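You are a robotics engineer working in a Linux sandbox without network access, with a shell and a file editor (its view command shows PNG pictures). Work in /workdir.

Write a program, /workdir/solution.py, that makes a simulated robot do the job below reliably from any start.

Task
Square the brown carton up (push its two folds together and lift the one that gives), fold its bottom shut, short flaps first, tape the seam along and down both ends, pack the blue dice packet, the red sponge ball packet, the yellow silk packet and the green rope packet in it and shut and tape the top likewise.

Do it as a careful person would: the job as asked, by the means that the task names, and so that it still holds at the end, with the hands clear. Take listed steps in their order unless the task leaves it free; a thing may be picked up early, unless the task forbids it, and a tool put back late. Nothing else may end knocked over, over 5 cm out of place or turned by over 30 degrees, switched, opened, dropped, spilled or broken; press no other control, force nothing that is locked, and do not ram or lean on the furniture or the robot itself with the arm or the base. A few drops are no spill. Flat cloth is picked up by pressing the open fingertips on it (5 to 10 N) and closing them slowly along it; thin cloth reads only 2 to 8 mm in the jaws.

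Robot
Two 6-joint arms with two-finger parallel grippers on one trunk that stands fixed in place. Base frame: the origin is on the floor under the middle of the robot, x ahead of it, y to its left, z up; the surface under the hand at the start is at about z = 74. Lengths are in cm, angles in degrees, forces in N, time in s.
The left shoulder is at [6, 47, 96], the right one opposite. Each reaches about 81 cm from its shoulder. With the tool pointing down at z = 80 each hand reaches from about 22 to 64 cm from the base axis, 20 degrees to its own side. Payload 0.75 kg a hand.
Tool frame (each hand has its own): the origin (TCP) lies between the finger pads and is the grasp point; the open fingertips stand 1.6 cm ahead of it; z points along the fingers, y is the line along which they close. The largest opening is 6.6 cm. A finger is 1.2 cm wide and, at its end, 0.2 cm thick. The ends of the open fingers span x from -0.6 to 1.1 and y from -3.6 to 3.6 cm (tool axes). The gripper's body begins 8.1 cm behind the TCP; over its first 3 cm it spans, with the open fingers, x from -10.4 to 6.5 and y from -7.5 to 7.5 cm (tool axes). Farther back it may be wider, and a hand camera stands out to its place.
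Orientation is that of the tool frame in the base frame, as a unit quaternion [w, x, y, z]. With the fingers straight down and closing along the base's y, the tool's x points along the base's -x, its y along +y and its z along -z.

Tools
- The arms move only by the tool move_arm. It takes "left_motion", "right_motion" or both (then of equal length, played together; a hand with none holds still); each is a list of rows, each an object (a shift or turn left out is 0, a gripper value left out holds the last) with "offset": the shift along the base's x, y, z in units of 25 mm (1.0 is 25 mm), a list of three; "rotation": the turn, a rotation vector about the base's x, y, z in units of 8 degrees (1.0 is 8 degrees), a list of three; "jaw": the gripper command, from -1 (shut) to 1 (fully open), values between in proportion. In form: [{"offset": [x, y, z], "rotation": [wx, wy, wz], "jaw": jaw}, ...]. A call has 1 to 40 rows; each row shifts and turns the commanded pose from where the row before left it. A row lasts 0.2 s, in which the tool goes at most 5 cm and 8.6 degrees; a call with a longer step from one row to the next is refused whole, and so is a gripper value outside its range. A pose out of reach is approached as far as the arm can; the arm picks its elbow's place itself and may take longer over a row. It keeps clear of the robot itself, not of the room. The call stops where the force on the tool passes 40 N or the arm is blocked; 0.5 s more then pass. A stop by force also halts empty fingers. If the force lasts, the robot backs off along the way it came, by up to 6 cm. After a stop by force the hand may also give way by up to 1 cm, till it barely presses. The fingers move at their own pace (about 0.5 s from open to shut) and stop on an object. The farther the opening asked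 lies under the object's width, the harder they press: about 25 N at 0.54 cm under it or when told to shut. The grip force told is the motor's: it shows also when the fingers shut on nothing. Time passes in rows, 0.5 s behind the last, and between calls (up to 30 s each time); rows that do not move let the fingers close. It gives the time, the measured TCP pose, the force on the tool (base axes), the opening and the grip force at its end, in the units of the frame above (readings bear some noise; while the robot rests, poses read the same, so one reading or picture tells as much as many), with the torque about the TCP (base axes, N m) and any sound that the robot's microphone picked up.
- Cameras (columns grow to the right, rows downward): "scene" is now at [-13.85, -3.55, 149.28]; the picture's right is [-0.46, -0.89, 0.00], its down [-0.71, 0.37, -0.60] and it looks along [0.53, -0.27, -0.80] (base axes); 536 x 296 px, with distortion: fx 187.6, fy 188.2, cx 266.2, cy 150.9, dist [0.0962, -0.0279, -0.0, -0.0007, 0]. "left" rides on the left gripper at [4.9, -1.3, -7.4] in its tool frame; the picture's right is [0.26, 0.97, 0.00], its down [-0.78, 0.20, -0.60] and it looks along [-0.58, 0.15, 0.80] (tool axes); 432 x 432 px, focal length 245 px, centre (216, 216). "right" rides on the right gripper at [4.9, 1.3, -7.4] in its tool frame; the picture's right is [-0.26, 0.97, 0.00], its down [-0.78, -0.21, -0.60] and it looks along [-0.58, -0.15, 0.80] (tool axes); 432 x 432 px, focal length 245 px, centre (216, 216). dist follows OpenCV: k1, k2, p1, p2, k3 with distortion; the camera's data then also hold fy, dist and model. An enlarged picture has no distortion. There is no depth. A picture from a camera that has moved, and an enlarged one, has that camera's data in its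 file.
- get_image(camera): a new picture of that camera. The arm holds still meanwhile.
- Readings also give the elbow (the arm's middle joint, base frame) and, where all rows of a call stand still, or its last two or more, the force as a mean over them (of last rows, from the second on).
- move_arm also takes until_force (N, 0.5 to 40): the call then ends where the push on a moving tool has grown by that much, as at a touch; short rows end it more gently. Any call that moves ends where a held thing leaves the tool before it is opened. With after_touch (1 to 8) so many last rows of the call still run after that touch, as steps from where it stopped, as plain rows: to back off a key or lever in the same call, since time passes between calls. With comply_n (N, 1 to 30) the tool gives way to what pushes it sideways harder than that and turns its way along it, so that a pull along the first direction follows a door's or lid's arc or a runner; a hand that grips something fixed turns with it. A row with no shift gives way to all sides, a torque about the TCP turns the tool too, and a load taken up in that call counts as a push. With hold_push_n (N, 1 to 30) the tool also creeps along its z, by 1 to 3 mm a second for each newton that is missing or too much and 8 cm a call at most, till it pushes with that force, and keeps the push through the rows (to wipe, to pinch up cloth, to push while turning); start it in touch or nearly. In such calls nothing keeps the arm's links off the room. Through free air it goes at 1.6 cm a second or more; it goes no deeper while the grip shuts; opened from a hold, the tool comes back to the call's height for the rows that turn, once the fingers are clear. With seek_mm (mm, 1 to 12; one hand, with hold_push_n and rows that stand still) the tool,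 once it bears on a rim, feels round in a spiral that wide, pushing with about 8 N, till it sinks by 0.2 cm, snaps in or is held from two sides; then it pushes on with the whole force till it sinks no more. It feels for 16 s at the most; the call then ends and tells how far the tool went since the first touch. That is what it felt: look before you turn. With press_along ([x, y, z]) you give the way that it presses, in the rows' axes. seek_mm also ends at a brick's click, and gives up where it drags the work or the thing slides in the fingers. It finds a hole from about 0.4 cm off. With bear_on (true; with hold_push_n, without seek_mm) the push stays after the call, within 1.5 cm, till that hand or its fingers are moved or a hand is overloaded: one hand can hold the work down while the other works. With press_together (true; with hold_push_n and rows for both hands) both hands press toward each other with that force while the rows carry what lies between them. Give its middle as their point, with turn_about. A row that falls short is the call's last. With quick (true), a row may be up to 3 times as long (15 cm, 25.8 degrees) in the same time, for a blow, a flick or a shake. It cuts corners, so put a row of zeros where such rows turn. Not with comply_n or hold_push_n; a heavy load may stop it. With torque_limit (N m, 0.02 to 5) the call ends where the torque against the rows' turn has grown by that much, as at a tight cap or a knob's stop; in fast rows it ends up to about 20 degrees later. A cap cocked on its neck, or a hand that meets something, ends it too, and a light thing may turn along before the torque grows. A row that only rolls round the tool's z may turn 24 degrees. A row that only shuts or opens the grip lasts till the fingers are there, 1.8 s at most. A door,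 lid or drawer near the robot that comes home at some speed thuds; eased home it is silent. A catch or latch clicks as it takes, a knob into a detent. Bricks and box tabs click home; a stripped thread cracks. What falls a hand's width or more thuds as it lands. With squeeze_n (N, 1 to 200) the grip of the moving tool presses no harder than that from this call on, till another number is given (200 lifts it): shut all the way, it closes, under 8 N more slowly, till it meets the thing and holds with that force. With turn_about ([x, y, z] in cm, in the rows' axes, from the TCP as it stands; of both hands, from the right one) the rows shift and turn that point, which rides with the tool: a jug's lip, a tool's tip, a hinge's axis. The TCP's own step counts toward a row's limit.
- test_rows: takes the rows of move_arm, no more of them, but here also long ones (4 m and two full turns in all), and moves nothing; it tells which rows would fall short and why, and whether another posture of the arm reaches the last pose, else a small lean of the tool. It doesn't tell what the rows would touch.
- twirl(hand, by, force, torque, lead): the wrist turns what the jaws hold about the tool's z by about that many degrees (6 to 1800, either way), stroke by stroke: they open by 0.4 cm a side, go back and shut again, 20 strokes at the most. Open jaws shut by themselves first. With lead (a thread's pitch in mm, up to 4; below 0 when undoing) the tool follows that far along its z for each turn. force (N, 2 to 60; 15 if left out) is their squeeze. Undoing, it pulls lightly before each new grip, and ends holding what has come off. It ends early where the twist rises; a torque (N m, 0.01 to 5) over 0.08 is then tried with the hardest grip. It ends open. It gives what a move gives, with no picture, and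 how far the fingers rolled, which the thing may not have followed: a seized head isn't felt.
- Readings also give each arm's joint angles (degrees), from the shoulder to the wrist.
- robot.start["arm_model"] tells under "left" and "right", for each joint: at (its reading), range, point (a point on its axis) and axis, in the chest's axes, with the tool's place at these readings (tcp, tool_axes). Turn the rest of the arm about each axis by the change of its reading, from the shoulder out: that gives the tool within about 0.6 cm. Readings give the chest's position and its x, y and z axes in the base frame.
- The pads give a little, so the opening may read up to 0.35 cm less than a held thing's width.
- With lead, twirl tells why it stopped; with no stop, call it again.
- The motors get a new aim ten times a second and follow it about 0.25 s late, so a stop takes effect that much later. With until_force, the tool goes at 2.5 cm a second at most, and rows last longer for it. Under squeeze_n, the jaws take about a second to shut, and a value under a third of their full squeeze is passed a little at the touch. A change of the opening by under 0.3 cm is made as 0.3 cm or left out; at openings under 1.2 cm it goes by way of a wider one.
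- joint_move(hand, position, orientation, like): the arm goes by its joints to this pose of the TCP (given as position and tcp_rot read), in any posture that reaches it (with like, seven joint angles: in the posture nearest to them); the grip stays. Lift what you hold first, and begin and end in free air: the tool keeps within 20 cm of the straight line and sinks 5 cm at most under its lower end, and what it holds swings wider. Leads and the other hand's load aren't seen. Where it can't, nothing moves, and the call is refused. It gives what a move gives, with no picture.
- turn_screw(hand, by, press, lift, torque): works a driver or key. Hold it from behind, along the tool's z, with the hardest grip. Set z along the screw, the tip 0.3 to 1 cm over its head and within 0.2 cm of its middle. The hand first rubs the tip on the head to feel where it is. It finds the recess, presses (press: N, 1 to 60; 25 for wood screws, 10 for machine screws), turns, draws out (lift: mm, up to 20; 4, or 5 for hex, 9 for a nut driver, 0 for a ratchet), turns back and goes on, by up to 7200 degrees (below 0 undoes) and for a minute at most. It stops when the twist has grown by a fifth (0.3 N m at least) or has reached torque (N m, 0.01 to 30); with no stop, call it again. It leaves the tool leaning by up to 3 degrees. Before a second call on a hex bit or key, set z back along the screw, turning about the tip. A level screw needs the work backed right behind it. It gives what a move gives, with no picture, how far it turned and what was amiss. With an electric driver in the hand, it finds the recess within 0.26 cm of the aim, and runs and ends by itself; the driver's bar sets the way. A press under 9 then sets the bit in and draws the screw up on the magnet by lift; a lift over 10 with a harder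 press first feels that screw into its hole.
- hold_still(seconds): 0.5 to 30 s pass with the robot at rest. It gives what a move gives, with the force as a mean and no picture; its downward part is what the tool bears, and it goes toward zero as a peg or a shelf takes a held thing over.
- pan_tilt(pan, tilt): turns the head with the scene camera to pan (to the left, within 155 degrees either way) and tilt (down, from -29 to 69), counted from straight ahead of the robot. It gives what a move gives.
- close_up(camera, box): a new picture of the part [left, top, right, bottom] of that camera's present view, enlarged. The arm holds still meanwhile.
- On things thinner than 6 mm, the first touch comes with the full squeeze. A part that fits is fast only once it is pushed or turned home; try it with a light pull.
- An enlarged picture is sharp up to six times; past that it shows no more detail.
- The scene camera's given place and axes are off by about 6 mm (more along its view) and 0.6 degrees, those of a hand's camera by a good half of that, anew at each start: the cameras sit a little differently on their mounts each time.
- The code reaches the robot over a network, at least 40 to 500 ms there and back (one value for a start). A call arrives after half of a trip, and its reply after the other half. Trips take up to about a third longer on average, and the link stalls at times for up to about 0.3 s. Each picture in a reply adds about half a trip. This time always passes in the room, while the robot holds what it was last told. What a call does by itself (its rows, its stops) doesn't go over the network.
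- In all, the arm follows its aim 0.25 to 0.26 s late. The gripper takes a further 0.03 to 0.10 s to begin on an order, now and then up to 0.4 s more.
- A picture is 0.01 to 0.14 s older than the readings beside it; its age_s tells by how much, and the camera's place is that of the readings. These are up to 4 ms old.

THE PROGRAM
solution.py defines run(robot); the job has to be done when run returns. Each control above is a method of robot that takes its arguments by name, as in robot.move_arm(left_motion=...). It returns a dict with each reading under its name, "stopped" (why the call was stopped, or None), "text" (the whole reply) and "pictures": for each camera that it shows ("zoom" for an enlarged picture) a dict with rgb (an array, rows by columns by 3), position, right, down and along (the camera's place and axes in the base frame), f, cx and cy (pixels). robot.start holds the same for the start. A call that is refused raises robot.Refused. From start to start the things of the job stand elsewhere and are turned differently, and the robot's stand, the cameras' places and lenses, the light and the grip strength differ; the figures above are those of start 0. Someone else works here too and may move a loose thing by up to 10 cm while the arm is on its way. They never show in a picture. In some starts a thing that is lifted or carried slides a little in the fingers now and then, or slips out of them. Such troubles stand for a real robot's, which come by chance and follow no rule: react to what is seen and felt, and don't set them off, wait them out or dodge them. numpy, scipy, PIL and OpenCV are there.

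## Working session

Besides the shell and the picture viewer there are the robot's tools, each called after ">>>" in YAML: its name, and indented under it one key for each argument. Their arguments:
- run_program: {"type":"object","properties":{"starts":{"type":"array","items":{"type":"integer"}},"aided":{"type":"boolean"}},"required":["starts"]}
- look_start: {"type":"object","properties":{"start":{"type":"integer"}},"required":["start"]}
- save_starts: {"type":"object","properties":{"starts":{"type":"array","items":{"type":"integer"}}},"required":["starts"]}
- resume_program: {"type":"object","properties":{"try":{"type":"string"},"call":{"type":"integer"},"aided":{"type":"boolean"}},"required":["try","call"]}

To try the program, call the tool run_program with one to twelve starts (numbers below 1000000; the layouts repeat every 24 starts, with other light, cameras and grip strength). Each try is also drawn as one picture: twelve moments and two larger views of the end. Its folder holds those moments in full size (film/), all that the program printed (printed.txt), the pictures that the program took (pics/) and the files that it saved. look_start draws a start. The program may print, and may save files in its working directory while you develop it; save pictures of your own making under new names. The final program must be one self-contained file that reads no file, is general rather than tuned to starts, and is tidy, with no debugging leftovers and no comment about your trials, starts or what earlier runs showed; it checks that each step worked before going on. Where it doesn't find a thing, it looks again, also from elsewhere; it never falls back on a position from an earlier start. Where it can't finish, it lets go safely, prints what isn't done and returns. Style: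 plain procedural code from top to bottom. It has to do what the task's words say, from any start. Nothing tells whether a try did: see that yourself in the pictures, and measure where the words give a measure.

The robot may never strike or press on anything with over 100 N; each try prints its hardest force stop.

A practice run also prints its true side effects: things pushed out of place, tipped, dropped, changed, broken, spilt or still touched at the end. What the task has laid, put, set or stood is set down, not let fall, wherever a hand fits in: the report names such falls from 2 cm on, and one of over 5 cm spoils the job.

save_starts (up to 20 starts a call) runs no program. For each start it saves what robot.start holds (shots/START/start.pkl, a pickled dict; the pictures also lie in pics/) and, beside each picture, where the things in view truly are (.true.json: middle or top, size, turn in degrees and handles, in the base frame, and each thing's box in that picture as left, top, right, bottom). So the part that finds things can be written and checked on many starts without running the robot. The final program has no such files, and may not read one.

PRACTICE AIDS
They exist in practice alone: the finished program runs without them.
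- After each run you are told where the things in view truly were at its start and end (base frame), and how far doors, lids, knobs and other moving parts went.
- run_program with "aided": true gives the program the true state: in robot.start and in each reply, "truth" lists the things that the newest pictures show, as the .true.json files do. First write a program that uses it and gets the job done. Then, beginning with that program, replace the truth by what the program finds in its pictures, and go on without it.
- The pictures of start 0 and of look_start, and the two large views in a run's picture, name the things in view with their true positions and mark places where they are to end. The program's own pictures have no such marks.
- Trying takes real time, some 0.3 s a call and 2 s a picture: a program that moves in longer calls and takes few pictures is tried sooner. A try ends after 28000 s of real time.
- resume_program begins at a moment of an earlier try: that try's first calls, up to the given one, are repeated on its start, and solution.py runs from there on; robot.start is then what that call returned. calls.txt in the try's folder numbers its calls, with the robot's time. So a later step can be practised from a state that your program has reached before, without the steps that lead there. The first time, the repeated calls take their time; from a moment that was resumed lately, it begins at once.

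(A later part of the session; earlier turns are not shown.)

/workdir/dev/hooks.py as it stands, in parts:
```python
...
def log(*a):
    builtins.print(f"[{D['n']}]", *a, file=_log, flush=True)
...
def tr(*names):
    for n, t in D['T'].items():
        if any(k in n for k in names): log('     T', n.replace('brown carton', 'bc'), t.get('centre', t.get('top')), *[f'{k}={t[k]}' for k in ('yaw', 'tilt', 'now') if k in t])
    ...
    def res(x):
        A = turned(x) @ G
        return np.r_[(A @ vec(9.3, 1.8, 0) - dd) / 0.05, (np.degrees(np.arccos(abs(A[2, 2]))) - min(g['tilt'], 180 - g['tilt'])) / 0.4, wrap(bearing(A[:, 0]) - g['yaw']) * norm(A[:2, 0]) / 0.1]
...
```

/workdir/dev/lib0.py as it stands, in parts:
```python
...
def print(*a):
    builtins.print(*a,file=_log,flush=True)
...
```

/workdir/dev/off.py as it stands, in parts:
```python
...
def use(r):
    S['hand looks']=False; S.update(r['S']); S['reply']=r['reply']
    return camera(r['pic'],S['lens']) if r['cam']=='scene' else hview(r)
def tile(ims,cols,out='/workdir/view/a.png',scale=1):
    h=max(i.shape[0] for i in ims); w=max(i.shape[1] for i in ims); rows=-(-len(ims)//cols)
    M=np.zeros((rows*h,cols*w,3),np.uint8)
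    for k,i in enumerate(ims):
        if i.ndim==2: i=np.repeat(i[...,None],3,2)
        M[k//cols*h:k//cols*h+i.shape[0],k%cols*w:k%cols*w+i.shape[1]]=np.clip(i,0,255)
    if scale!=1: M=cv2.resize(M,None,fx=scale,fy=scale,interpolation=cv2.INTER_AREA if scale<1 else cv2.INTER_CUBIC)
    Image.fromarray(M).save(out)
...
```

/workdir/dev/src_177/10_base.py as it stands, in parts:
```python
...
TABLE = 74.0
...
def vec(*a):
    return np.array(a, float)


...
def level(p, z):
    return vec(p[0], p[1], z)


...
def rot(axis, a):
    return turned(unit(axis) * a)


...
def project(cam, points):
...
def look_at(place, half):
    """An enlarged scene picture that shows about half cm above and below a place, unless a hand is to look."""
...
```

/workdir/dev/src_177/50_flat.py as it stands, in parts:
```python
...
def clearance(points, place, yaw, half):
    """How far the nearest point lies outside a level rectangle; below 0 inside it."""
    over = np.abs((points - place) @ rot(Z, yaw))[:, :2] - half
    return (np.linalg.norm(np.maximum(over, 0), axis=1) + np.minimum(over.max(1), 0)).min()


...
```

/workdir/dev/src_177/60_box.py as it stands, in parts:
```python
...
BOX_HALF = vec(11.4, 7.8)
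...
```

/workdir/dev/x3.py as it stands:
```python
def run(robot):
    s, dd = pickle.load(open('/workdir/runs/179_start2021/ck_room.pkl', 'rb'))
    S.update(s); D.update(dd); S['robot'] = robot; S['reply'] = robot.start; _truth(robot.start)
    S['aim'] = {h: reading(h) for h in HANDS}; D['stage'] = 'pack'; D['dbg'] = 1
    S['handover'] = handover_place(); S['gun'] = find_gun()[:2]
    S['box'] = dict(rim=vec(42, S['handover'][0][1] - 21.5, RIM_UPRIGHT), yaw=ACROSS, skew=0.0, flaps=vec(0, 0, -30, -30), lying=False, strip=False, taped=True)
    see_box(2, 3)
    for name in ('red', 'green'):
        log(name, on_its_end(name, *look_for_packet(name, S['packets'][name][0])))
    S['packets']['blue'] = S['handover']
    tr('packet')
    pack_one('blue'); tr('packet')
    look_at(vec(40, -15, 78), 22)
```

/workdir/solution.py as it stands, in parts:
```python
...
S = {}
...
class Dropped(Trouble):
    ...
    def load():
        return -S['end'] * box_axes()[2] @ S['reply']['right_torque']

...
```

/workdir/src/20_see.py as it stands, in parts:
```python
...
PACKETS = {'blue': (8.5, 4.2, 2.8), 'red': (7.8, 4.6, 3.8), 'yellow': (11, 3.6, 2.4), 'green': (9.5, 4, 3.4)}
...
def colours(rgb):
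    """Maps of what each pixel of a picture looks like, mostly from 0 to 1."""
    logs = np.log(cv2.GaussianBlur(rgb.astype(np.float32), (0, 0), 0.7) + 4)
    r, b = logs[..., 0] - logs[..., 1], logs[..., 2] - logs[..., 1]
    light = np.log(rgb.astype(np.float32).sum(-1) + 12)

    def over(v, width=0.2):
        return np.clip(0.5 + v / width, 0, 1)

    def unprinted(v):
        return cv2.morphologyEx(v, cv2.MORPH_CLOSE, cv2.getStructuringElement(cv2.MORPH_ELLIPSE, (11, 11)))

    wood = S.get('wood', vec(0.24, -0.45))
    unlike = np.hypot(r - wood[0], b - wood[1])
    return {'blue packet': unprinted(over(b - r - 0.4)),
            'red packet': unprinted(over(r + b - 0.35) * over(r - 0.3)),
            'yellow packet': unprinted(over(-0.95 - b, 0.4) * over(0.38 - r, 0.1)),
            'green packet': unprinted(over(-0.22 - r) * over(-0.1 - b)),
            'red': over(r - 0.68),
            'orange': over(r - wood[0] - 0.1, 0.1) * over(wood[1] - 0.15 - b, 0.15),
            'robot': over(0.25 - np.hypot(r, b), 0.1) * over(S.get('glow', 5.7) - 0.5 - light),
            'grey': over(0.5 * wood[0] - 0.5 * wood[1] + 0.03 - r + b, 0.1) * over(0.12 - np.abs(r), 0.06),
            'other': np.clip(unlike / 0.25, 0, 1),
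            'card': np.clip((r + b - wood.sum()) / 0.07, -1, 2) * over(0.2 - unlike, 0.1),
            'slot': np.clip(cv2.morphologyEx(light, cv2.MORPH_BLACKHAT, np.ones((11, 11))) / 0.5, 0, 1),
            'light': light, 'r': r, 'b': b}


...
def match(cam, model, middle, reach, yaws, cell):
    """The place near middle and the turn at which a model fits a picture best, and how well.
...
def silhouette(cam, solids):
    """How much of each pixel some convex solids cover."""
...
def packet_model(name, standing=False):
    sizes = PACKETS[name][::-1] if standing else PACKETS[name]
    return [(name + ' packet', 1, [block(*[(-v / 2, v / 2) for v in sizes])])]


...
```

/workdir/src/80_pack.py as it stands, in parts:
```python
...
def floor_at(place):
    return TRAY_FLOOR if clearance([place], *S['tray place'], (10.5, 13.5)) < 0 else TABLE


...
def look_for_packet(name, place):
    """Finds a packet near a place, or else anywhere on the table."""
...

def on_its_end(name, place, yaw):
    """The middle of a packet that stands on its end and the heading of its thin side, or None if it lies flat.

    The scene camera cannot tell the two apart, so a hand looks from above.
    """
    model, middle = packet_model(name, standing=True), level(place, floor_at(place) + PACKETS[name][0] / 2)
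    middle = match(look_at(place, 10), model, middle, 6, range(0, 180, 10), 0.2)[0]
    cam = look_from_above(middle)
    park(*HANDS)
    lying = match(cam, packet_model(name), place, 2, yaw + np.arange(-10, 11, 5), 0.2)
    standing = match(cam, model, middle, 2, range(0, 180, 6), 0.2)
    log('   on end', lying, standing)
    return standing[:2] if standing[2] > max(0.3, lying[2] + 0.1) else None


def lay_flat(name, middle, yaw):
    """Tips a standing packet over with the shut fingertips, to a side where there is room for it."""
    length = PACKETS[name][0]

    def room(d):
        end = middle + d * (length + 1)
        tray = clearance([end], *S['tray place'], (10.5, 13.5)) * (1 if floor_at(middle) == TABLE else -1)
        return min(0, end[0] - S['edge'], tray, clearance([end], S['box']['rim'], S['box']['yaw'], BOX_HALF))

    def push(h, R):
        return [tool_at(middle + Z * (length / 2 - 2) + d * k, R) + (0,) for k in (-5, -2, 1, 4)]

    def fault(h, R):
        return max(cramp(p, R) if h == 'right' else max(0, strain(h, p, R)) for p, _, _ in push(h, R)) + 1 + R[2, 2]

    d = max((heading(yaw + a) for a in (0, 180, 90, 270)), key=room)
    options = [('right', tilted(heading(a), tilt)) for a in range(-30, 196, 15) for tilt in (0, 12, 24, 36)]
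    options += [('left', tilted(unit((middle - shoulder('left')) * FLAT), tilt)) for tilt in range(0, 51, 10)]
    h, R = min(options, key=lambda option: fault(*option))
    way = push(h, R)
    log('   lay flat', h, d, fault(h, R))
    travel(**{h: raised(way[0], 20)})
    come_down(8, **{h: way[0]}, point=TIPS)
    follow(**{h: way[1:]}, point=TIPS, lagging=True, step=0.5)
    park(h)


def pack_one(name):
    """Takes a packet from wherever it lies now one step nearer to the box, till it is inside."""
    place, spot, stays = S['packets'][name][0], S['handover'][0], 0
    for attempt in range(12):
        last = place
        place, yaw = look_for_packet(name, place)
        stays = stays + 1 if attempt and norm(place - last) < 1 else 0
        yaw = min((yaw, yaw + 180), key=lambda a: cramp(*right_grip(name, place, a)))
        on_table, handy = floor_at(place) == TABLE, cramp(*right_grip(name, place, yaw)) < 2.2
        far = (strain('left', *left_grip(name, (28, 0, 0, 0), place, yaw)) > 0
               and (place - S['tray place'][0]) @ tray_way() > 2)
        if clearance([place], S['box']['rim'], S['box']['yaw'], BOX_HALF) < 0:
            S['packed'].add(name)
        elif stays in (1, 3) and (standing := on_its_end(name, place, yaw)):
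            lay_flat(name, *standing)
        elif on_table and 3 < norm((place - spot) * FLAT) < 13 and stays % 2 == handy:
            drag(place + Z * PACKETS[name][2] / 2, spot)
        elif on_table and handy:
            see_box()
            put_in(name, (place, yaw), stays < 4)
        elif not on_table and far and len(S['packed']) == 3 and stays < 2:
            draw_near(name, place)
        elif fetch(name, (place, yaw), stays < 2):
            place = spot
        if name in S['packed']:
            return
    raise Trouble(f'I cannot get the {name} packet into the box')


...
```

```bash
cd /workdir; cut -c1-200 runs/180_start2021/log.txt | grep -v "      A "; tail -5 runs/180_start2021/printed.txt | cut -c1-200
```

```text
[70]      score 0.48 0
[70] gun [ 46.4 -45.4  76.9] 24 err [-0.1  0.5] -1
[71] box [ 42.  -23.7  84.3] -87 fit 1.02 err [-0.   0.1] -1 skew 2/2 [  1   0 -36 -24] [  0   0 -26 -23]
[73] red [47.6 20.8 76.5] 84 err [ 0.2 -0.3] 2
[77]    on end (array([47.8, 21. , 76.5]), 84.0, 0.7198848128318787) (array([46.2, 20.6, 78.5]), 174.0, 0.43923619389533997)
[77] red None
[79] green [60.1 18.3 76.3] 80 err [ 0.1 -0.3] -1
[83]    on end (array([60.3, 18.5, 76.3]), 80.0, 0.6832420825958252) (array([60.3, 15.9, 79.3]), 156.0, 0.23988576233386993)
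[83] green None
[83]      T blue dice packet [32.5, -0.3, 78.2] yaw=71.0 tilt=90
[83]      T red sponge ball packet [47.4, 21.1, 76.5] yaw=-98.0 tilt=0
[83]      T yellow silk packet [53.5, 15.3, 75.8] yaw=-94.0 tilt=0
[83]      T green rope packet [60.0, 18.6, 76.3] yaw=-99.0 tilt=0
[85] blue [34.4 -1.1 75.4] 7 err [ 1.9 -0.8] -64
[86] box [ 42.  -23.7  84.3] -87 fit 1.02 err [-0.  0.] -1 skew 2/2 [  1  -1 -37 -24] [  0   0 -26 -23]
[88] right sees blue [31.8  0.2 75.4] 189 err [-0.7  0.5] -62
[92] blue [34.4 -1.1 75.4] 7 err [ 1.9 -0.8] -64
[96]    on end (array([36.4,  0.9, 75.4]), 187.0, 0.28256756067276) (array([34. ,  1.3, 78.2]), 108.0, 0.41389957070350647)
[96]    lay flat left [-0.3  1.   0. ] 0.01519224698779198
[108] blue [31.4  5.2 75.4] 101 err [ 0.1 -0.1] 0
[109] box [ 42.  -23.7  84.3] -87 fit 1.03 err [-0.   0.1] -1 skew 2/2 [  1  -1 -37 -24] [  0   0 -26 -23]
[111] right sees blue [32.   5.4 75.4] 283 err [0.7 0.1] 2
[115] right sees blue [32.1  5.4 75.4] 281 err [0.8 0.1] 0
[118] down  t=1185.9 | l p[ 27.1  49.9 104.1] e[ 0.1 -0.1  0.1] a0.3 F[2.4 0.4 0.8] g6.6 | r p[32.4  3.5 76.1] e[-0.1 -0.4  0. ] a2.0 F[1.8 2.2 4.4] g6.1
[125]    sits 0.96 [1. 0.]
[130] set  t=1209.0 | l p[ 27.   49.9 104.1] e[ 0.  -0.1  0.1] a0.3 F[1.1 0.3 0.5] g6.6 | r p[ 39.  -27.7  77.6] e[-0.2 -0.1  0.5] a1.5 F[-3.  -0.9  7.7] g4.04
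[130]    lowered [-0.2  0.   0.1]
[135]    in box blue 35.46228
[136]      T blue dice packet [38.3, -29.2, 76.1] yaw=92.0 tilt=0
[136]      T red sponge ball packet [47.4, 21.1, 76.5] yaw=-98.0 tilt=0
[136]      T yellow silk packet [53.5, 15.3, 75.8] yaw=-94.0 tilt=0
[136]      T green rope packet [60.0, 18.6, 76.3] yaw=-99.0 tilt=0
```

```bash
cd /workdir && ls runs/180_start2021/pics | grep png | sort -n | tr '\n' ' '; ls runs/180_start2021/*.pkl | xargs -n1 basename | tr '\n' ' '; cat > /tmp/t.py <<'P'
import pickle,cv2
exec(open('/workdir/solution.py').read())
s,dd=pickle.load(open('/workdir/runs/179_start2021/ck_room.pkl','rb')); S.update(s)
ims=[]
import glob
for n in (93,94,95,96):
    f=f'/workdir/runs/180_start2021/p{n:04d}.pkl'
    if not glob.glob(f): continue
    r=pickle.load(open(f,'rb')); print(n,r.keys())
P
python3 /tmp/t.py; cat dev/pp.py | head -20
```

```text
694_zoom.png 695_zoom.png 696_zoom.png 697_zoom.png 698_zoom.png 699_zoom.png 701_left.png 703_zoom.png 704_zoom.png 705_zoom.png 707_left.png 709_zoom.png 710_zoom.png 711_zoom.png 714_right.png 717_zoom.png 718_zoom.png 719_zoom.png 721_right.png 733_zoom.png 734_zoom.png 735_zoom.png 737_right.png 741_right.png 746_right.png 752_right.png 762_right.png 764_zoom.png p0069.pkl p0070.pkl p0071.pkl p0072.pkl p0073.pkl p0074.pkl p0076.pkl p0078.pkl p0079.pkl p0080.pkl p0082.pkl p0084.pkl p0085.pkl p0086.pkl p0088.pkl p0091.pkl p0092.pkl p0093.pkl p0095.pkl p0107.pkl p0108.pkl p0109.pkl p0111.pkl p0115.pkl p0120.pkl p0125.pkl p0135.pkl p0137.pkl 93 dict_keys(['n', 'by', 'tag', 'stage', 'cam', 'pic', 'T', 'seen', 'reply', 'S'])
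95 dict_keys(['n', 'by', 'tag', 'stage', 'cam', 'pic', 'T', 'seen', 'reply', 'S'])
import sys
exec(open('/workdir/dev/off.py').read())
ims=[]
for a in sys.argv[1:]:
    d,n=a.split(':'); r=pickle.load(open(glob.glob(f'/workdir/runs/{d}/p{int(n):04d}.pkl')[0],'rb')); cam=use(r); im=cam['rgb'].copy()
    if r['cam']=='right' and 'is_taped' in r['by']:
        rim,u,w=box_axes()
        for k in (4.8,-4.8): line(im,cam,[rim+u*11.4-Z*1+w*k,rim+u*11.4-Z*(6 if upright() else 4.7)+w*k])
    text(im,a); ims.append(im)
tile(ims,2 if len(ims)<5 else 3,scale=1 if len(ims)<5 else 0.8)
```

```bash
cd /workdir && cat > /tmp/t.py <<'P'
exec(open('/workdir/dev/off.py').read())
ims=[]
for n in (93,95):
    r=pickle.load(open(f'/workdir/runs/180_start2021/p{n:04d}.pkl','rb')); cam=use(r); im=cam['rgb'].copy()
    m=packet_model('blue',True); T=vec(32.5,-0.3,78.25)
    print(n,np.round(cam['place'],1),'wide',match(cam,m,T,6,range(0,180,6),0.2),'lying',match(cam,packet_model('blue'),vec(34.4,-1.1,75.4),6,range(0,180,6),0.2))
    for p in project(cam,T+m[0][2][0]@rot(Z,71).T): cv2.circle(im,tuple(int(v) for v in p),2,(255,255,0),-1)
    ims.append(im); ims.append(np.repeat(np.uint8(255*colours(cam['rgb'])['blue packet'])[...,None],3,2))
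tile(ims,2,scale=1)
P
python3 /tmp/t.py
```

```text
93 [-13.4  -1.6 150.7] wide (array([32.5 , -0.3 , 78.25]), 96.0, 0.6810177564620972) lying (array([34.4, -1.1, 75.4]), 6.0, 0.40791094303131104)
95 [ 25.7  -9.6 113.3] wide (array([34.1 ,  1.5 , 78.25]), 108.0, 0.39476779103279114) lying (array([34.8, -1.5, 75.4]), 102.0, 0.38908353447914124)
```

View /workdir/view/a.png

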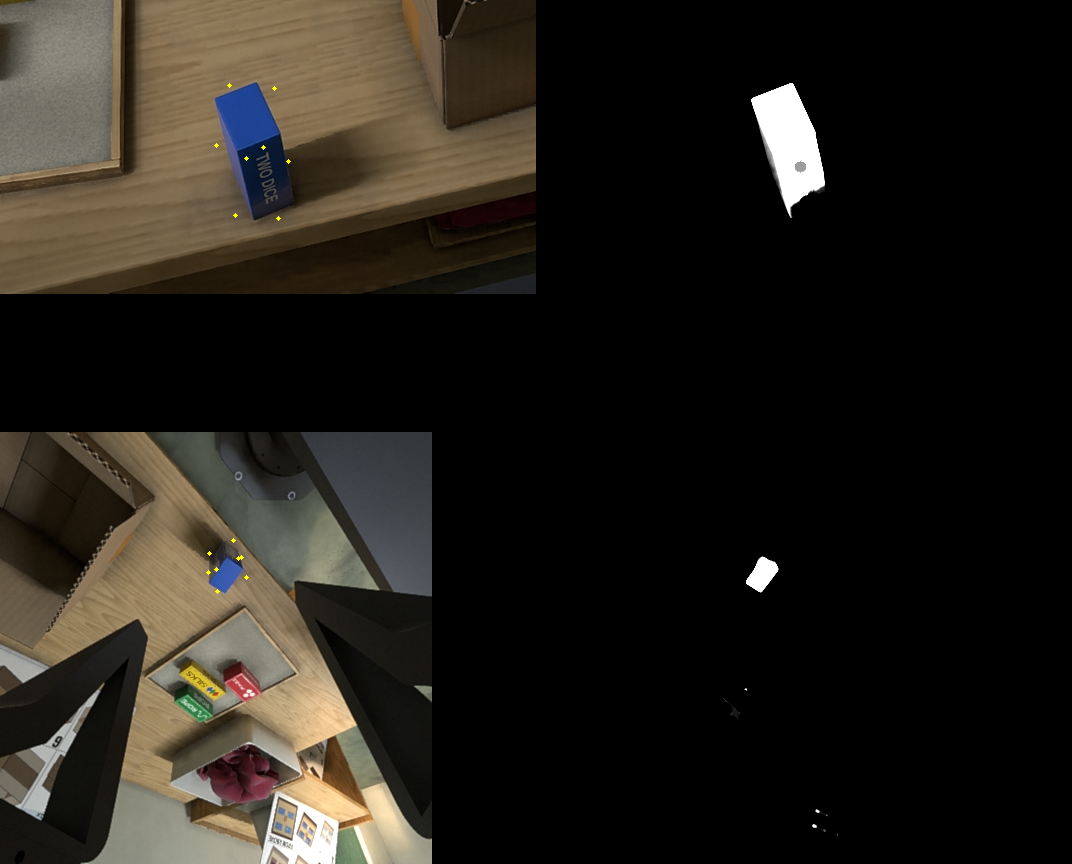

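```bash
cd /workdir && cat > /tmp/t.py <<'P'
exec(open('/workdir/dev/off.py').read())
import random,time
fs=glob.glob('/workdir/runs/17[3]_start*/p*.pkl'); random.seed(1); random.shuffle(fs)
def test(cam,name,place):
    lying=match(cam,packet_model(name),place,3,range(0,180,6),0.2)
    st=match(cam,packet_model(name,True),level(place,place[2]-PACKETS[name][2]/2+PACKETS[name][0]/2),6,range(0,180,10),0.2)
    return lying,st
t0=time.time(); res={k:[] for k in PACKETS}; cams=[]
for f in fs:
    if time.time()-t0>70: break
    n=int(f[-8:-4])
    if not 560<n<1000: continue
    r=pickle.load(open(f,'rb'))
    if 'find_packet' not in r['by'] or r['cam'] in('left','right'): continue
    cam=use(r)
    if cam['f']<1100: continue
    for name in PACKETS:
        t=[v for k,v in r['T'].items() if k.startswith(name) and 'packet' in k][0]; c=vec(*t['centre'])
        uv=project(cam,c)
        if abs(uv[0]-268)<90 and abs(uv[1]-148)<60 and clearance([c],S['box']['rim'],S['box']['yaw'],BOX_HALF)>0:
            l,s=test(cam,name,c); res[name].append((round(s[2]-l[2],2),round(l[2],2),round(s[2],2)))
            if len(cams)<12: cams.append((cam,c))
for k,v in res.items(): print('lying',k,len(v),sorted(v)[-4:],'median',sorted(v)[len(v)//2])
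col={'blue':(30,60,160),'red':(170,30,40),'yellow':(200,180,20),'green':(20,120,50)}
rng=np.random.default_rng(0)
for name in PACKETS:
    out=[]
    for cam,c in cams:
        p=level(c,TABLE+PACKETS[name][0]/2); yaw=rng.uniform(0,180)
        m=silhouette(cam,[p+packet_model(name,True)[0][2][0]@rot(Z,yaw).T])[...,None]
        c2=dict(cam,rgb=np.uint8(m*col[name]+(1-m)*vec(150,118,75)))
        pl=match(c2,packet_model(name),level(c,TABLE+PACKETS[name][2]/2),8,range(0,180,12),0.4)[0]
        l,s=test(c2,name,pl); out.append(round(s[2]-l[2],2))
    print('standing',name,sorted(out))
P
timeout 200 python3 /tmp/t.py
```

```text
lying blue 35 [(-0.21, 0.55, 0.34), (-0.21, 0.55, 0.34), (-0.2, 0.54, 0.34), (-0.13, 0.48, 0.35)] median (-0.33, 0.71, 0.38)
lying red 32 [(-0.24, 0.65, 0.41), (-0.24, 0.8, 0.56), (-0.23, 0.68, 0.45), (-0.17, 0.61, 0.44)] median (-0.33, 0.77, 0.44)
lying yellow 37 [(-0.35, 0.58, 0.23), (-0.32, 0.54, 0.22), (-0.31, 0.56, 0.25), (-0.31, 0.56, 0.26)] median (-0.45, 0.71, 0.25)
lying green 33 [(-0.33, 0.83, 0.5), (-0.32, 0.71, 0.38), (-0.29, 0.81, 0.52), (-0.28, 0.61, 0.33)] median (-0.43, 0.82, 0.39)
standing blue [0.02, 0.2, 0.21, 0.22, 0.23, 0.25, 0.27, 0.29, 0.36, 0.36, 0.4, 0.42]
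standing red [0.02, 0.09, 0.09, 0.1, 0.16, 0.18, 0.22, 0.31, 0.31, 0.32, 0.37, 0.38]
standing yellow [0.07, 0.12, 0.14, 0.19, 0.19, 0.2, 0.22, 0.23, 0.31, 0.35, 0.38, 0.44]
standing green [0.03, 0.09, 0.14, 0.21, 0.25, 0.25, 0.27, 0.32, 0.32, 0.33, 0.35, 0.38]
```

```bash
cd /workdir && python3 - <<'P'
s=open('src/80_pack.py').read()
a=s.index('def on_its_end'); b=s.index('def lay_flat')
s=s[:a]+'''def on_its_end(name, place):
    """The middle of a packet that stands on its end and the heading of its thin side, or None if it lies."""
    cam, middle = look_at(place, 10), level(place, floor_at(place) + PACKETS[name][0] / 2)
    lying = match(cam, packet_model(name), place, 3, range(0, 180, 6), 0.2)
    standing = match(cam, packet_model(name, standing=True), middle, 6, range(0, 180, 10), 0.2)
    log('   on end', lying, standing)
    return standing[:2] if standing[2] > lying[2] else None


'''+s[b:]
s=s.replace("elif stays in (1, 3) and (standing := on_its_end(name, place, yaw)):","elif attempt and stays < 2 and (standing := on_its_end(name, place)):")
open('src/80_pack.py','w').write(s)
x=open('dev/x3.py').read()
x=x.replace('''    for name in ('red', 'green'):
        log(name, on_its_end(name, *look_for_packet(name, S['packets'][name][0])))
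''','').replace("pack_one('blue'); tr('packet')","pack_one('blue'); tr('packet'); pack_one('red'); tr('packet')")
open('dev/x3.py','w').write(x)
P
./mk.sh dev/x3.py
```

```text
built
```

>>> resume_program:
  try: "178_start2021"
  call: 638
  aided: true

```text
start 2021: the program crashed; ended at 1344 s after 142 calls; force stops 0; side effects: post balls was dropped, not set down; red sponge ball packet was let fall 70 cm into its place; picture: runs/181_start2021/film.png
truly, at the start (base frame, cm): brown carton middle [47.1, -9.4, 74.2], turned -96.0 degrees; blue dice packet middle [40.4, 16.0, 76.0], turned -93.0 degrees; brown carton inside top [42.6, -9.0, 81.8], turned -96.0 degrees; red sponge ball packet middle [47.4, 20.9, 76.5], turned -98.0 degrees; yellow silk packet middle [53.5, 15.3, 75.8], turned -94.0 degrees; green rope packet middle [60.0, 18.6, 76.3], turned -99.0 degrees; stock tray middle [50.1, 17.6, 74.6], turned -96.0 degrees; brown carton back bottom flap middle [36.8, -23.5, 75.1], turned to 0.0 degrees (shut 90.0, open 0.0); brown carton left bottom flap middle [39.0, -5.1, 74.8], turned to 0.0 degrees (shut 90.0, open 0.0); brown carton front bottom flap middle [38.2, -8.5, 74.2], turned to 0.0 degrees (shut 90.0, open 0.0); brown carton left wall middle [47.4, -5.9, 74.8], turned to 2.0 degrees (shut 90.0, open 0.0); brown carton back wall middle [45.6, -24.3, 75.1], turned to 178.0 degrees (shut 90.0, open 0.0); brown carton left top flap middle [55.9, -6.7, 74.8], turned to 0.0 degrees (shut 90.0, open 0.0); brown carton back top flap middle [54.4, -25.2, 75.1], turned to 0.0 degrees (shut 90.0, open 0.0); brown carton front top flap middle [55.9, -10.3, 74.2], turned to 0.0 degrees (shut 90.0, open 0.0); red t-shirt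 middle [69.4, 42.6, 79.0], its own corners (two of the hem, then the upper outer ends) [[65.1, 32.8, 74.6], [66.9, 36.0, 74.5], [73.4, 33.0, 77.4], [71.9, 33.0, 74.8]], the middle of its top edge [71.6, 48.4, 82.3], 12% lying open
truly, at the end (base frame, cm): brown carton middle [34.2, -24.0, 79.2], turned 94.0 degrees; blue dice packet middle [38.4, -29.1, 76.1], turned 92.0 degrees; brown carton inside top [41.9, -23.5, 74.8], turned 94.0 degrees; yellow silk packet middle [53.5, 15.3, 75.8], turned -94.0 degrees; green rope packet middle [60.0, 18.6, 76.3], turned -99.0 degrees; brown carton left top flap middle [42.6, -34.9, 87.8], turned to -0.0 degrees (shut 90.0, open 0.0); brown carton front top flap middle [32.4, -24.1, 87.7], turned to -28.0 degrees (shut 90.0, open 0.0); brown carton left wall middle [42.6, -34.9, 79.3], turned to 91.8 degrees (shut 90.0, open 0.0); red tape gun middle [46.5, -45.9, 76.9], turned 25.0 degrees; brown carton left bottom flap middle [42.5, -31.1, 74.6], turned to 89.7 degrees (shut 90.0, open 0.0); brown carton back top flap middle [51.2, -23.3, 87.8], turned to -26.0 degrees (shut 90.0, open 0.0); brown carton front bottom flap middle [38.0, -23.7, 74.2], turned to 89.8 degrees (shut 90.0, open 0.0); brown carton back wall middle [49.6, -23.4, 79.3], turned to 88.2 degrees (shut 90.0, open 0.0); brown carton right top flap middle [41.1, -12.6, 87.8], turned to -0.1 degrees (shut 90.0, open 0.0); brown carton back bottom flap middle [45.8, -23.7, 74.2], turned to 89.9 degrees (shut 90.0, open 0.0)
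truly, parts that move: brown carton back bottom flap turns from 90 (shut) to 0 (open) degrees: 0 at the start, 0 to 89.9 on the way, 89.9 at the end; brown carton left bottom flap turns from 90 (shut) to 0 (open) degrees: 0 at the start, 0 to 89.7 on the way, 89.7 at the end; brown carton front bottom flap turns from 90 (shut) to 0 (open) degrees: 0 at the start, 0 to 89.8 on the way, 89.8 at the end; brown carton left wall turns from 90 (shut) to 0 (open) degrees: 2 at the start, 2 to 91.8 on the way, 91.8 at the end; brown carton back wall turns from 90 (shut) to 0 (open) degrees: 178 at the start, 88.2 to 178 on the way, 88.2 at the end; brown carton left top flap turns from 90 (shut) to 0 (open) degrees: 0 at the start, 0 to 0 on the way, -0 at the end; brown carton back top flap turns from 90 (shut) to 0 (open) degrees: 0 at the start, -26 to 0 on the way, -26 at the end; brown carton front top flap turns from 90 (shut) to 0 (open) degrees: 0 at the start, -28 to 0 on the way, -28 at the end
Traceback (most recent call last):
  File "solution.py", line 2515, in run
    pack_one('blue'); tr('packet'); pack_one('red'); tr('packet')
                                    ~~~~~~~~^^^^^^^
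  File "solution.py", line 2200, in pack_one
    place, yaw = look_for_packet(name, place)
                 ~~~~~~~~~~~~~~~^^^^^^^^^^^^^
  File "solution.py", line 2152, in look_for_packet
    found = find_packet(name, place, 11, floor_at(place)) or insist(
                                                             ~~~~~~^
  File "solution.py", line 908, in insist
    raise Trouble(f'I cannot find {what}')
<run_path>.Trouble: I cannot find the red packet
```

```bash
cd /workdir; cut -c1-170 runs/181_start2021/log.txt | grep -v "      A \|yellow\|green\|t=1"; tail -5 runs/181_start2021/printed.txt | cut -c1-200
```

```text
[70]      score 0.5 0
[70] gun [ 46.4 -45.4  76.9] 24 err [-0.1  0.5] -1
[71] box [ 42.  -23.7  84.3] -87 fit 1.03 err [-0.  0.] -1 skew 2/2 [  1   0 -37 -24] [  0   0 -26 -23]
[71]      T blue dice packet [32.5, -0.3, 78.2] yaw=71.0 tilt=90
[71]      T red sponge ball packet [47.4, 21.1, 76.5] yaw=-98.0 tilt=0
[73] blue [34.4 -1.1 75.4] 7 err [ 1.9 -0.8] -64
[74] box [ 42.  -23.7  84.3] -87 fit 1.03 err [-0.  0.] -1 skew 2/2 [  1  -1 -37 -24] [  0   0 -26 -23]
[76] right sees blue [31.7  0.  75.4] 188 err [-0.8  0.3] -63
[80] blue [34.4 -1.1 75.4] 7 err [ 1.9 -0.8] -64
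[81]    on end (array([34.4, -1.1, 75.4]), 6.0, 0.40540555119514465) (array([32.2, -0.5, 78.2]), 90.0, 0.633934736251831)
[81]    lay flat left [0. 1. 0.] 0.01519224698779198
[93] blue [31.4  5.1 75.4] 101 err [ 0.  -0.2] 0
[94]    on end (array([31.4,  5.1, 75.4]), 102.0, 0.782413125038147) (array([27.8,  6.5, 78.2]), 10.0, 0.4050385057926178)
[95] box [ 42.  -23.7  84.3] -87 fit 1.03 err [-0.  0.] -1 skew 2/2 [  1  -1 -37 -24] [  0   0 -26 -23]
[97] right sees blue [32.   5.4 75.4] 283 err [0.6 0.1] 2
[101] right sees blue [31.8  5.2 75.4] 280 err [ 0.4 -0.1] -1
[111]    sits 0.94 [-4.  0.]
[116]    lowered [-0.2  0.1  0.2]
[121]    in box blue 35.521744
[122]      T blue dice packet [38.4, -29.1, 76.1] yaw=92.0 tilt=0
[122]      T red sponge ball packet [47.4, 21.1, 76.5] yaw=-98.0 tilt=0
[124] red [47.6 20.8 76.5] 84 err [ 0.2 -0.3] 2
[126] left sees red [47.6 20.6 76.5] 261 err [ 0.2 -0.6] -1
[130] left sees red [47.9 20.4 76.5] 262 err [ 0.5 -0.7] 0
[142]    lowered [-0.1  0.1  0. ]
[148] red [35.4 -1.7 75.9] 123 err [ 0.1 -0.2] 0
[149]    on end (array([35.4, -1.7, 75.9]), 120.0, 0.7798660397529602) (array([33.4, -2.7, 77.9]), 30.0, 0.44282376766204834)
[150] box [ 41.8 -23.8  84.3] -86 fit 0.99 err [-0.1 -0.1] -0 skew 2/2 [  1  -2 -37 -26] [  0   0 -26 -28]
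[152] right sees red [35.5 -1.6 75.9] 123 err [ 0.2 -0.1] 0
[156] right sees red [35.6 -1.4 75.9] 122 err [0.4 0.1] -1
[166]    sits 0.24 [  2. -12.]
[174]    lowered [0.6 0.4 0. ]
[175]   MOVED red sponge ball packet [34.1  1.2 77.9] [32.7, 0.8, 77.9] hand 3 ['release', 'jaws', 'move', 'call']
[180] red [34.1  0.9 75.9] 11 err [1.6 0.1] -20
[181]    on end (array([34.1,  0.9, 75.9]), 12.0, 0.6004531383514404) (array([32.7,  0.7, 77.9]), 110.0, 0.7915334701538086)
[181]    lay flat left [-0.3  0.9  0. ] 0.01519224698779198
[188]   >> heard: thud
[193] red [ 23.2 -14.2  75.9] 90 err [  7.6 -26.2] 63
[194]    on end (array([ 23. , -17.2,  75.9]), 90.0, 0.27607762813568115) (array([ 21.4, -12.2,  77.9]), 0.0, 0.2102702260017395)
[196] left sees red NOT FOUND
[200] red NOT FOUND
[202] red NOT FOUND
[205] red NOT FOUND
[209] red NOT FOUND
        f'the {name} packet', find_packet, name, vec(44, -5, 0), (26, 38), TABLE)
        ^^^^^^^^^^^^^^^^^^^^^^^^^^^^^^^^^^^^^^^^^^^^^^^^^^^^^^^^^^^^^^^^^^^^^^^^^
  File "solution.py", line 908, in insist
    raise Trouble(f'I cannot find {what}')
<run_path>.Trouble: I cannot find the red packet
```

```bash
cd /workdir && diff -r dev/src_177 src; cat src/80_pack.py
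```

```text
diff -r dev/src_177/20_see.py src/20_see.py
154,155c154,156
< def packet_model(name):
<     return [(name + ' packet', 1, [block(*[(-v / 2, v / 2) for v in PACKETS[name]])])]
---
> def packet_model(name, standing=False):
>     sizes = PACKETS[name][::-1] if standing else PACKETS[name]
>     return [(name + ' packet', 1, [block(*[(-v / 2, v / 2) for v in sizes])])]
diff -r dev/src_177/80_pack.py src/80_pack.py
217a218,253
> def on_its_end(name, place):
>     """The middle of a packet that stands on its end and the heading of its thin side, or None if it lies."""
>     cam, middle = look_at(place, 10), level(place, floor_at(place) + PACKETS[name][0] / 2)
>     lying = match(cam, packet_model(name), place, 3, range(0, 180, 6), 0.2)
>     standing = match(cam, packet_model(name, standing=True), middle, 6, range(0, 180, 10), 0.2)
>     log('   on end', lying, standing)
>     return standing[:2] if standing[2] > lying[2] else None
> 
> 
> def lay_flat(name, middle, yaw):
>     """Tips a standing packet over with the shut fingertips, to a side where there is room for it."""
>     length = PACKETS[name][0]
> 
>     def room(d):
>         end = middle + d * (length + 1)
>         tray = clearance([end], *S['tray place'], (10.5, 13.5)) * (1 if floor_at(middle) == TABLE else -1)
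>         return min(0, end[0] - S['edge'], tray, clearance([end], S['box']['rim'], S['box']['yaw'], BOX_HALF))
> 
>     def push(h, R):
>         return [tool_at(middle + Z * (length / 2 - 2) + d * k, R) + (0,) for k in (-5, -2, 1, 4)]
> 
>     def fault(h, R):
>         return max(cramp(p, R) if h == 'right' else max(0, strain(h, p, R)) for p, _, _ in push(h, R)) + 1 + R[2, 2]
> 
>     d = max((heading(yaw + a) for a in (0, 180, 90, 270)), key=room)
>     options = [('right', tilted(heading(a), tilt)) for a in range(-30, 196, 15) for tilt in (0, 12, 24, 36)]
>     options += [('left', tilted(unit((middle - shoulder('left')) * FLAT), tilt)) for tilt in range(0, 51, 10)]
>     h, R = min(options, key=lambda option: fault(*option))
>     way = push(h, R)
>     log('   lay flat', h, d, fault(h, R))
>     travel(**{h: raised(way[0], 20)})
>     come_down(8, **{h: way[0]}, point=TIPS)
>     follow(**{h: way[1:]}, point=TIPS, lagging=True, step=0.5)
>     park(h)
> 
> 
230a267,268
>         elif attempt and stays < 2 and (standing := on_its_end(name, place)):
>             lay_flat(name, *standing)


# ---------------------------------------------------------------- packing

# The corner of the box that each packet goes to, along and across it. The two low ones share an end.
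CORNERS = {'yellow': (1, 1), 'blue': (1, -1), 'red': (-1, 1), 'green': (-1, -1)}
BOX_FLOOR = TABLE + 0.75


def handover_place():
    """The spot beside the tray where the left hand sets packets down for the right one, and their heading there."""
    def cost(p):
        yaw = bearing(p - shoulder('left'))
        faults = [1.5 - clearance(S['tray'], p, yaw, (5.5, 4)), S['edge'] + 7 - p[0],
                  strain('left', p, tilted(heading(yaw), 30)) / 3,
                  strain('right', p - heading(yaw) * 2.3, tilted(heading(yaw), 8)) + 0.5]
        return np.maximum(faults, 0).sum() - 0.05 * p[1]

    p = min((vec(x, y, TABLE + 2.5) for x in range(30, 46) for y in range(-22, 1)), key=cost)
    return level(p, TABLE), bearing(p - shoulder('left'))


def grip_height(name):
    """How far above a packet's middle the jaws take it."""
    height = PACKETS[name][2]
    return max(height - 0.9, 2.1) - height / 2


def floor_at(place):
    return TRAY_FLOOR if clearance([place], *S['tray place'], (10.5, 13.5)) < 0 else TABLE


def packet_near(h, name, place, yaw):
    """A packet as a hand's camera sees it near a place, or None."""
    cam = hand_view(h)
    place, yaw, _ = match(cam, packet_model(name), place, 4, yaw + np.arange(-30, 31, 6), 0.25)
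    place, yaw, score = match(cam, packet_model(name), place, 1, yaw + np.arange(-5, 5.1, 1), 0.16)
    return (place, yaw) if score > 0.3 else None


def holds(h):
    return 1.8 < gap(h) < 5.4


def pick(h, name, found, grip, wary):
    """Looks at a packet from close by and takes it in the pose that grip gives. True if it is held.

    A wary hand gives up where its camera does not show the packet at its place.
    """
    def back(k, aside=0.0):
        p, R = grip(*found)
        return p + unit(Z - R[:, 2]) * k + R[:, 0] * aside, R, PACKETS[name][1] + 1.9 if wary else 6.6

    travel(**{h: [(level(back(9)[0], 97),) + back(9)[1:], back(9, 2.5 * (h == 'right'))]}, still=1)
    seen = packet_near(h, name, *found)
    if seen and norm(seen[0] - found[0]) < 2.5:
        found = seen
    elif wary:
        return False
    follow(**{h: [back(k) for k in (7, 5.8, 4.8)]}, gain=0.8, step=1.2, still=1)
    seen = packet_near(h, name, *found)
    if wary and not (seen and abs((seen[0] - found[0]) @ back(0)[1][:, 1]) < 0.8 and norm(seen[0] - found[0]) < 2):
        return False
    follow(**{h: [back(k) for k in (3, 1.2, 0)]}, gain=0.8, step=1.2, still=1, lagging=True)
    DBG('down', at=found[0], half=14)
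    jaws(h, 0, 4)
    if not holds(h):
        jaws(h, 6.6)
    return holds(h)


def lift(h):
    shift(**{h: Z * 3}, step=1)
    shift(**{h: Z * 7}, step=2)


def lower(h, goal, height):
    """Lowers a held packet from a height onto its place. False if it meets something before it is there."""
    if follow(**{h: [raised(goal, z) for z in (height, height - 1.5, 3, 1.5)]}, gain=0.8, step=1.2, still=1):
        shift(**{h: Z * (goal[0] - pose(h)[0])[2]}, step=0.4, until_force=14)
    DBG('set', at=goal[0], half=20)
    log('   lowered', pose(h)[0] - goal[0])
    return pose(h)[0][2] < goal[0][2] + 1.5


def release(h):
    jaws(h, gap(h) + 1.3)
    shift(**{h: -aim(h)[1][:, 2] * 4}, step=1)


def tray_way():
    """The direction of the tray's length that leads away from the left shoulder."""
    middle, yaw = S['tray place']
    return heading(wrap(yaw + 90, 180, bearing(middle - shoulder('left'))))


def draw_near(name, place):
    """Hooks the left fingertips behind a packet at the far end of the tray and draws it past the tray's middle."""
    _, width, height = PACKETS[name]
    way = tray_way()
    goal = S['tray place'][0] - way * 5

    def hook(p, turn, tilt):
        spot = level(p + way * (width / 2 + 3), TRAY_FLOOR + max(1.5, height - 1.4))
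        return tool_at(spot, tilted(heading(bearing(way) + turn), tilt), finger_front(0)) + (3.5,)

    turn, tilt = easiest('left', [(-2.5 * k, 42 + k) for k in range(12)], lambda option: [hook(place, *option)])
    travel(left=raised(hook(place, turn, tilt), 14))
    come_down(5, left=hook(place, turn, tilt), point=TIPS)
    DBG('hook', turn, tilt, at=place, half=16)
    follow(left=[hook(place + (goal - place) * t, turn * (1 - t), tilt) for t in np.linspace(0, 1, 9)[1:]],
           point=TIPS, gain=0.6, lagging=True, step=0.7)
    DBG('drawn', at=place, half=16)
    shift(left=Z * 4 + way * 2, step=1)
    park('left')


def left_grip(name, option, place, yaw):
    """The left hand's pose at a packet. For reach it tilts, then twists, leans and keeps to the packet's near end."""
    tilt, twist, lean, back = option
    yaw = wrap(yaw, 180, bearing(place - shoulder('left')))
    side = np.sign(wrap(bearing(place - shoulder('left')) - yaw))
    d = heading(yaw + side * twist)
    return place + Z * grip_height(name) - heading(yaw) * back, rot(d, side * lean) @ tilted(d, tilt)


def fetch(name, found, wary):
    """Brings a packet to the handover spot with the left hand. True if it has left its place."""
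    spot, spot_yaw = S['handover']

    def leaving(option):
        height = PACKETS[name][2] / 2 + grip_height(name)
        return spot + Z * height - heading(spot_yaw) * option[3], tilted(heading(spot_yaw), option[0])

    options = [(tilt, 0, 0, 0) for tilt in range(20, 37, 4)] + [(36, 0, 0, 1), (36, 0, 0, 2)]
    options += [(36 + 6 * k, 15 * k, 12 * k, 2) for k in np.linspace(0.1, 1, 10)]
    option = easiest('left', options, lambda o: [left_grip(name, o, *found), leaving(o)])
    DBG('fetch', option)
    held = pick('left', name, found, lambda *packet: left_grip(name, option, *packet), wary)
    if held:
        lift('left')
        travel(left=raised(leaving(option), 9), step=3, turn=6)
        if holds('left'):
            lower('left', leaving(option), 7)
            release('left')
    park('left')
    return held


def right_grip(name, place, yaw):
    """The right hand's pose at a packet that points along yaw: off its middle, so that the hand fits into the box."""
    d = heading(yaw)
    return place + Z * grip_height(name) + d * (6.15 - PACKETS[name][0] / 2), tilted(d, -8)


def print_in_hand():
    """The right hand's picture without its light and shade, which leaves the print on a held packet."""
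    light = colours(hand_view('right')['rgb'])['light']
    return cv2.GaussianBlur(light, (0, 0), 2) - cv2.GaussianBlur(light, (0, 0), 8)


def still_sits(taken):
    """Whether a held packet's print lies within about 7 mm of where it was when it was taken."""
    fit = cv2.matchTemplate(print_in_hand()[:250, 80:290], taken[60:190, 140:230], cv2.TM_CCOEFF_NORMED)
    off = vec(*np.unravel_index(fit.argmax(), fit.shape)) - 60
    log('   sits', round(float(fit.max()), 2), off)
    return fit.max() > 0.4 and norm(off) < 22


def shows_in_box(name):
    """Whether the right hand's camera, held over the box, shows a packet's colour on the box's floor."""
    cam = hand_view('right')
    floor = plan_view(cam, colours(cam['rgb'])[name + ' packet'], level(S['box']['rim'], BOX_FLOOR + 2.5), (14, 21), 0.5)
    log('   in box', name, floor.sum() / 4)
    return floor.sum() / 4 > 8


def put_in(name, found, wary):
    """Takes a packet with the right hand and sets it down in its corner of the box.

    One that has slid in the jaws would not fit there, so it goes back to be taken anew. The way over the flaps is
    high enough for it.
    """
    rim, u, w = box_axes()
    along, across = CORNERS[name]
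    goal = (level(rim + u * along * 3.8 + w * across * 3, BOX_FLOOR + PACKETS[name][2] / 2 + grip_height(name) + 0.6),
            rot(u, across * 14) @ tilted(-along * u, -8))
    if pick('right', name, found, lambda place, yaw: right_grip(name, place, wrap(yaw, 180, found[1])), wary):
        source, taken = pose('right'), print_in_hand()
        inward = unit((shoulder('right') - source[0]) * FLAT)
        way = [(level(source[0], 97), source[1]), (level(source[0] + inward * 4, 103), source[1])]
        lift('right')
        travel(right=way + [raised(goal, 25), raised(goal, 16)], step=3, turn=6)
        placed = holds('right') and (not wary or still_sits(taken)) and lower('right', goal, 11)
        if placed:
            release('right')
        shift(right=Z * (goal[0][2] + 25 - aim('right')[0][2]), step=2)
        if not placed and holds('right'):
            travel(right=way[::-1] + [raised(source, 9)], step=3, turn=6)
            lower('right', source, 7)
            release('right')
        else:
            jaws('right', 6.6)
            if shows_in_box(name):
                S['packed'].add(name)
    park('right')


def look_for_packet(name, place):
    """Finds a packet near a place, or else anywhere on the table."""
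    found = find_packet(name, place, 11, floor_at(place)) or insist(
        f'the {name} packet', find_packet, name, vec(44, -5, 0), (26, 38), TABLE)
    if floor_at(found[0]) != floor_at(place):
        found = find_packet(name, found[0], 3, floor_at(found[0])) or found
    return found


def on_its_end(name, place):
    """The middle of a packet that stands on its end and the heading of its thin side, or None if it lies."""
    cam, middle = look_at(place, 10), level(place, floor_at(place) + PACKETS[name][0] / 2)
    lying = match(cam, packet_model(name), place, 3, range(0, 180, 6), 0.2)
    standing = match(cam, packet_model(name, standing=True), middle, 6, range(0, 180, 10), 0.2)
    log('   on end', lying, standing)
    return standing[:2] if standing[2] > lying[2] else None


def lay_flat(name, middle, yaw):
    """Tips a standing packet over with the shut fingertips, to a side where there is room for it."""
    length = PACKETS[name][0]

    def room(d):
        end = middle + d * (length + 1)
        tray = clearance([end], *S['tray place'], (10.5, 13.5)) * (1 if floor_at(middle) == TABLE else -1)
        return min(0, end[0] - S['edge'], tray, clearance([end], S['box']['rim'], S['box']['yaw'], BOX_HALF))

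    def push(h, R):
        return [tool_at(middle + Z * (length / 2 - 2) + d * k, R) + (0,) for k in (-5, -2, 1, 4)]

    def fault(h, R):
        return max(cramp(p, R) if h == 'right' else max(0, strain(h, p, R)) for p, _, _ in push(h, R)) + 1 + R[2, 2]

    d = max((heading(yaw + a) for a in (0, 180, 90, 270)), key=room)
    options = [('right', tilted(heading(a), tilt)) for a in range(-30, 196, 15) for tilt in (0, 12, 24, 36)]
    options += [('left', tilted(unit((middle - shoulder('left')) * FLAT), tilt)) for tilt in range(0, 51, 10)]
    h, R = min(options, key=lambda option: fault(*option))
    way = push(h, R)
    log('   lay flat', h, d, fault(h, R))
    travel(**{h: raised(way[0], 20)})
    come_down(8, **{h: way[0]}, point=TIPS)
    follow(**{h: way[1:]}, point=TIPS, lagging=True, step=0.5)
    park(h)


def pack_one(name):
    """Takes a packet from wherever it lies now one step nearer to the box, till it is inside."""
    place, spot, stays = S['packets'][name][0], S['handover'][0], 0
    for attempt in range(12):
        last = place
        place, yaw = look_for_packet(name, place)
        stays = stays + 1 if attempt and norm(place - last) < 1 else 0
        yaw = min((yaw, yaw + 180), key=lambda a: cramp(*right_grip(name, place, a)))
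        on_table, handy = floor_at(place) == TABLE, cramp(*right_grip(name, place, yaw)) < 2.2
        far = (strain('left', *left_grip(name, (28, 0, 0, 0), place, yaw)) > 0
               and (place - S['tray place'][0]) @ tray_way() > 2)
        if clearance([place], S['box']['rim'], S['box']['yaw'], BOX_HALF) < 0:
            S['packed'].add(name)
        elif attempt and stays < 2 and (standing := on_its_end(name, place)):
            lay_flat(name, *standing)
        elif on_table and 3 < norm((place - spot) * FLAT) < 13 and stays % 2 == handy:
            drag(place + Z * PACKETS[name][2] / 2, spot)
        elif on_table and handy:
            see_box()
            put_in(name, (place, yaw), stays < 4)
        elif not on_table and far and len(S['packed']) == 3 and stays < 2:
            draw_near(name, place)
        elif fetch(name, (place, yaw), stays < 2):
            place = spot
        if name in S['packed']:
            return
    raise Trouble(f'I cannot get the {name} packet into the box')


def pack():
    S['handover'] = handover_place()
    move_box(vec(42, S['handover'][0][1] - 21.5, 0), ACROSS, 3)
    S['packets'] = {name: look_for_packet(name, place) for name, (place, _) in S['packets'].items()}
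    for name in sorted(PACKETS, key=lambda n: S['packets'][n][0] @ tray_way()):
        pack_one(name)
    see_box()
```

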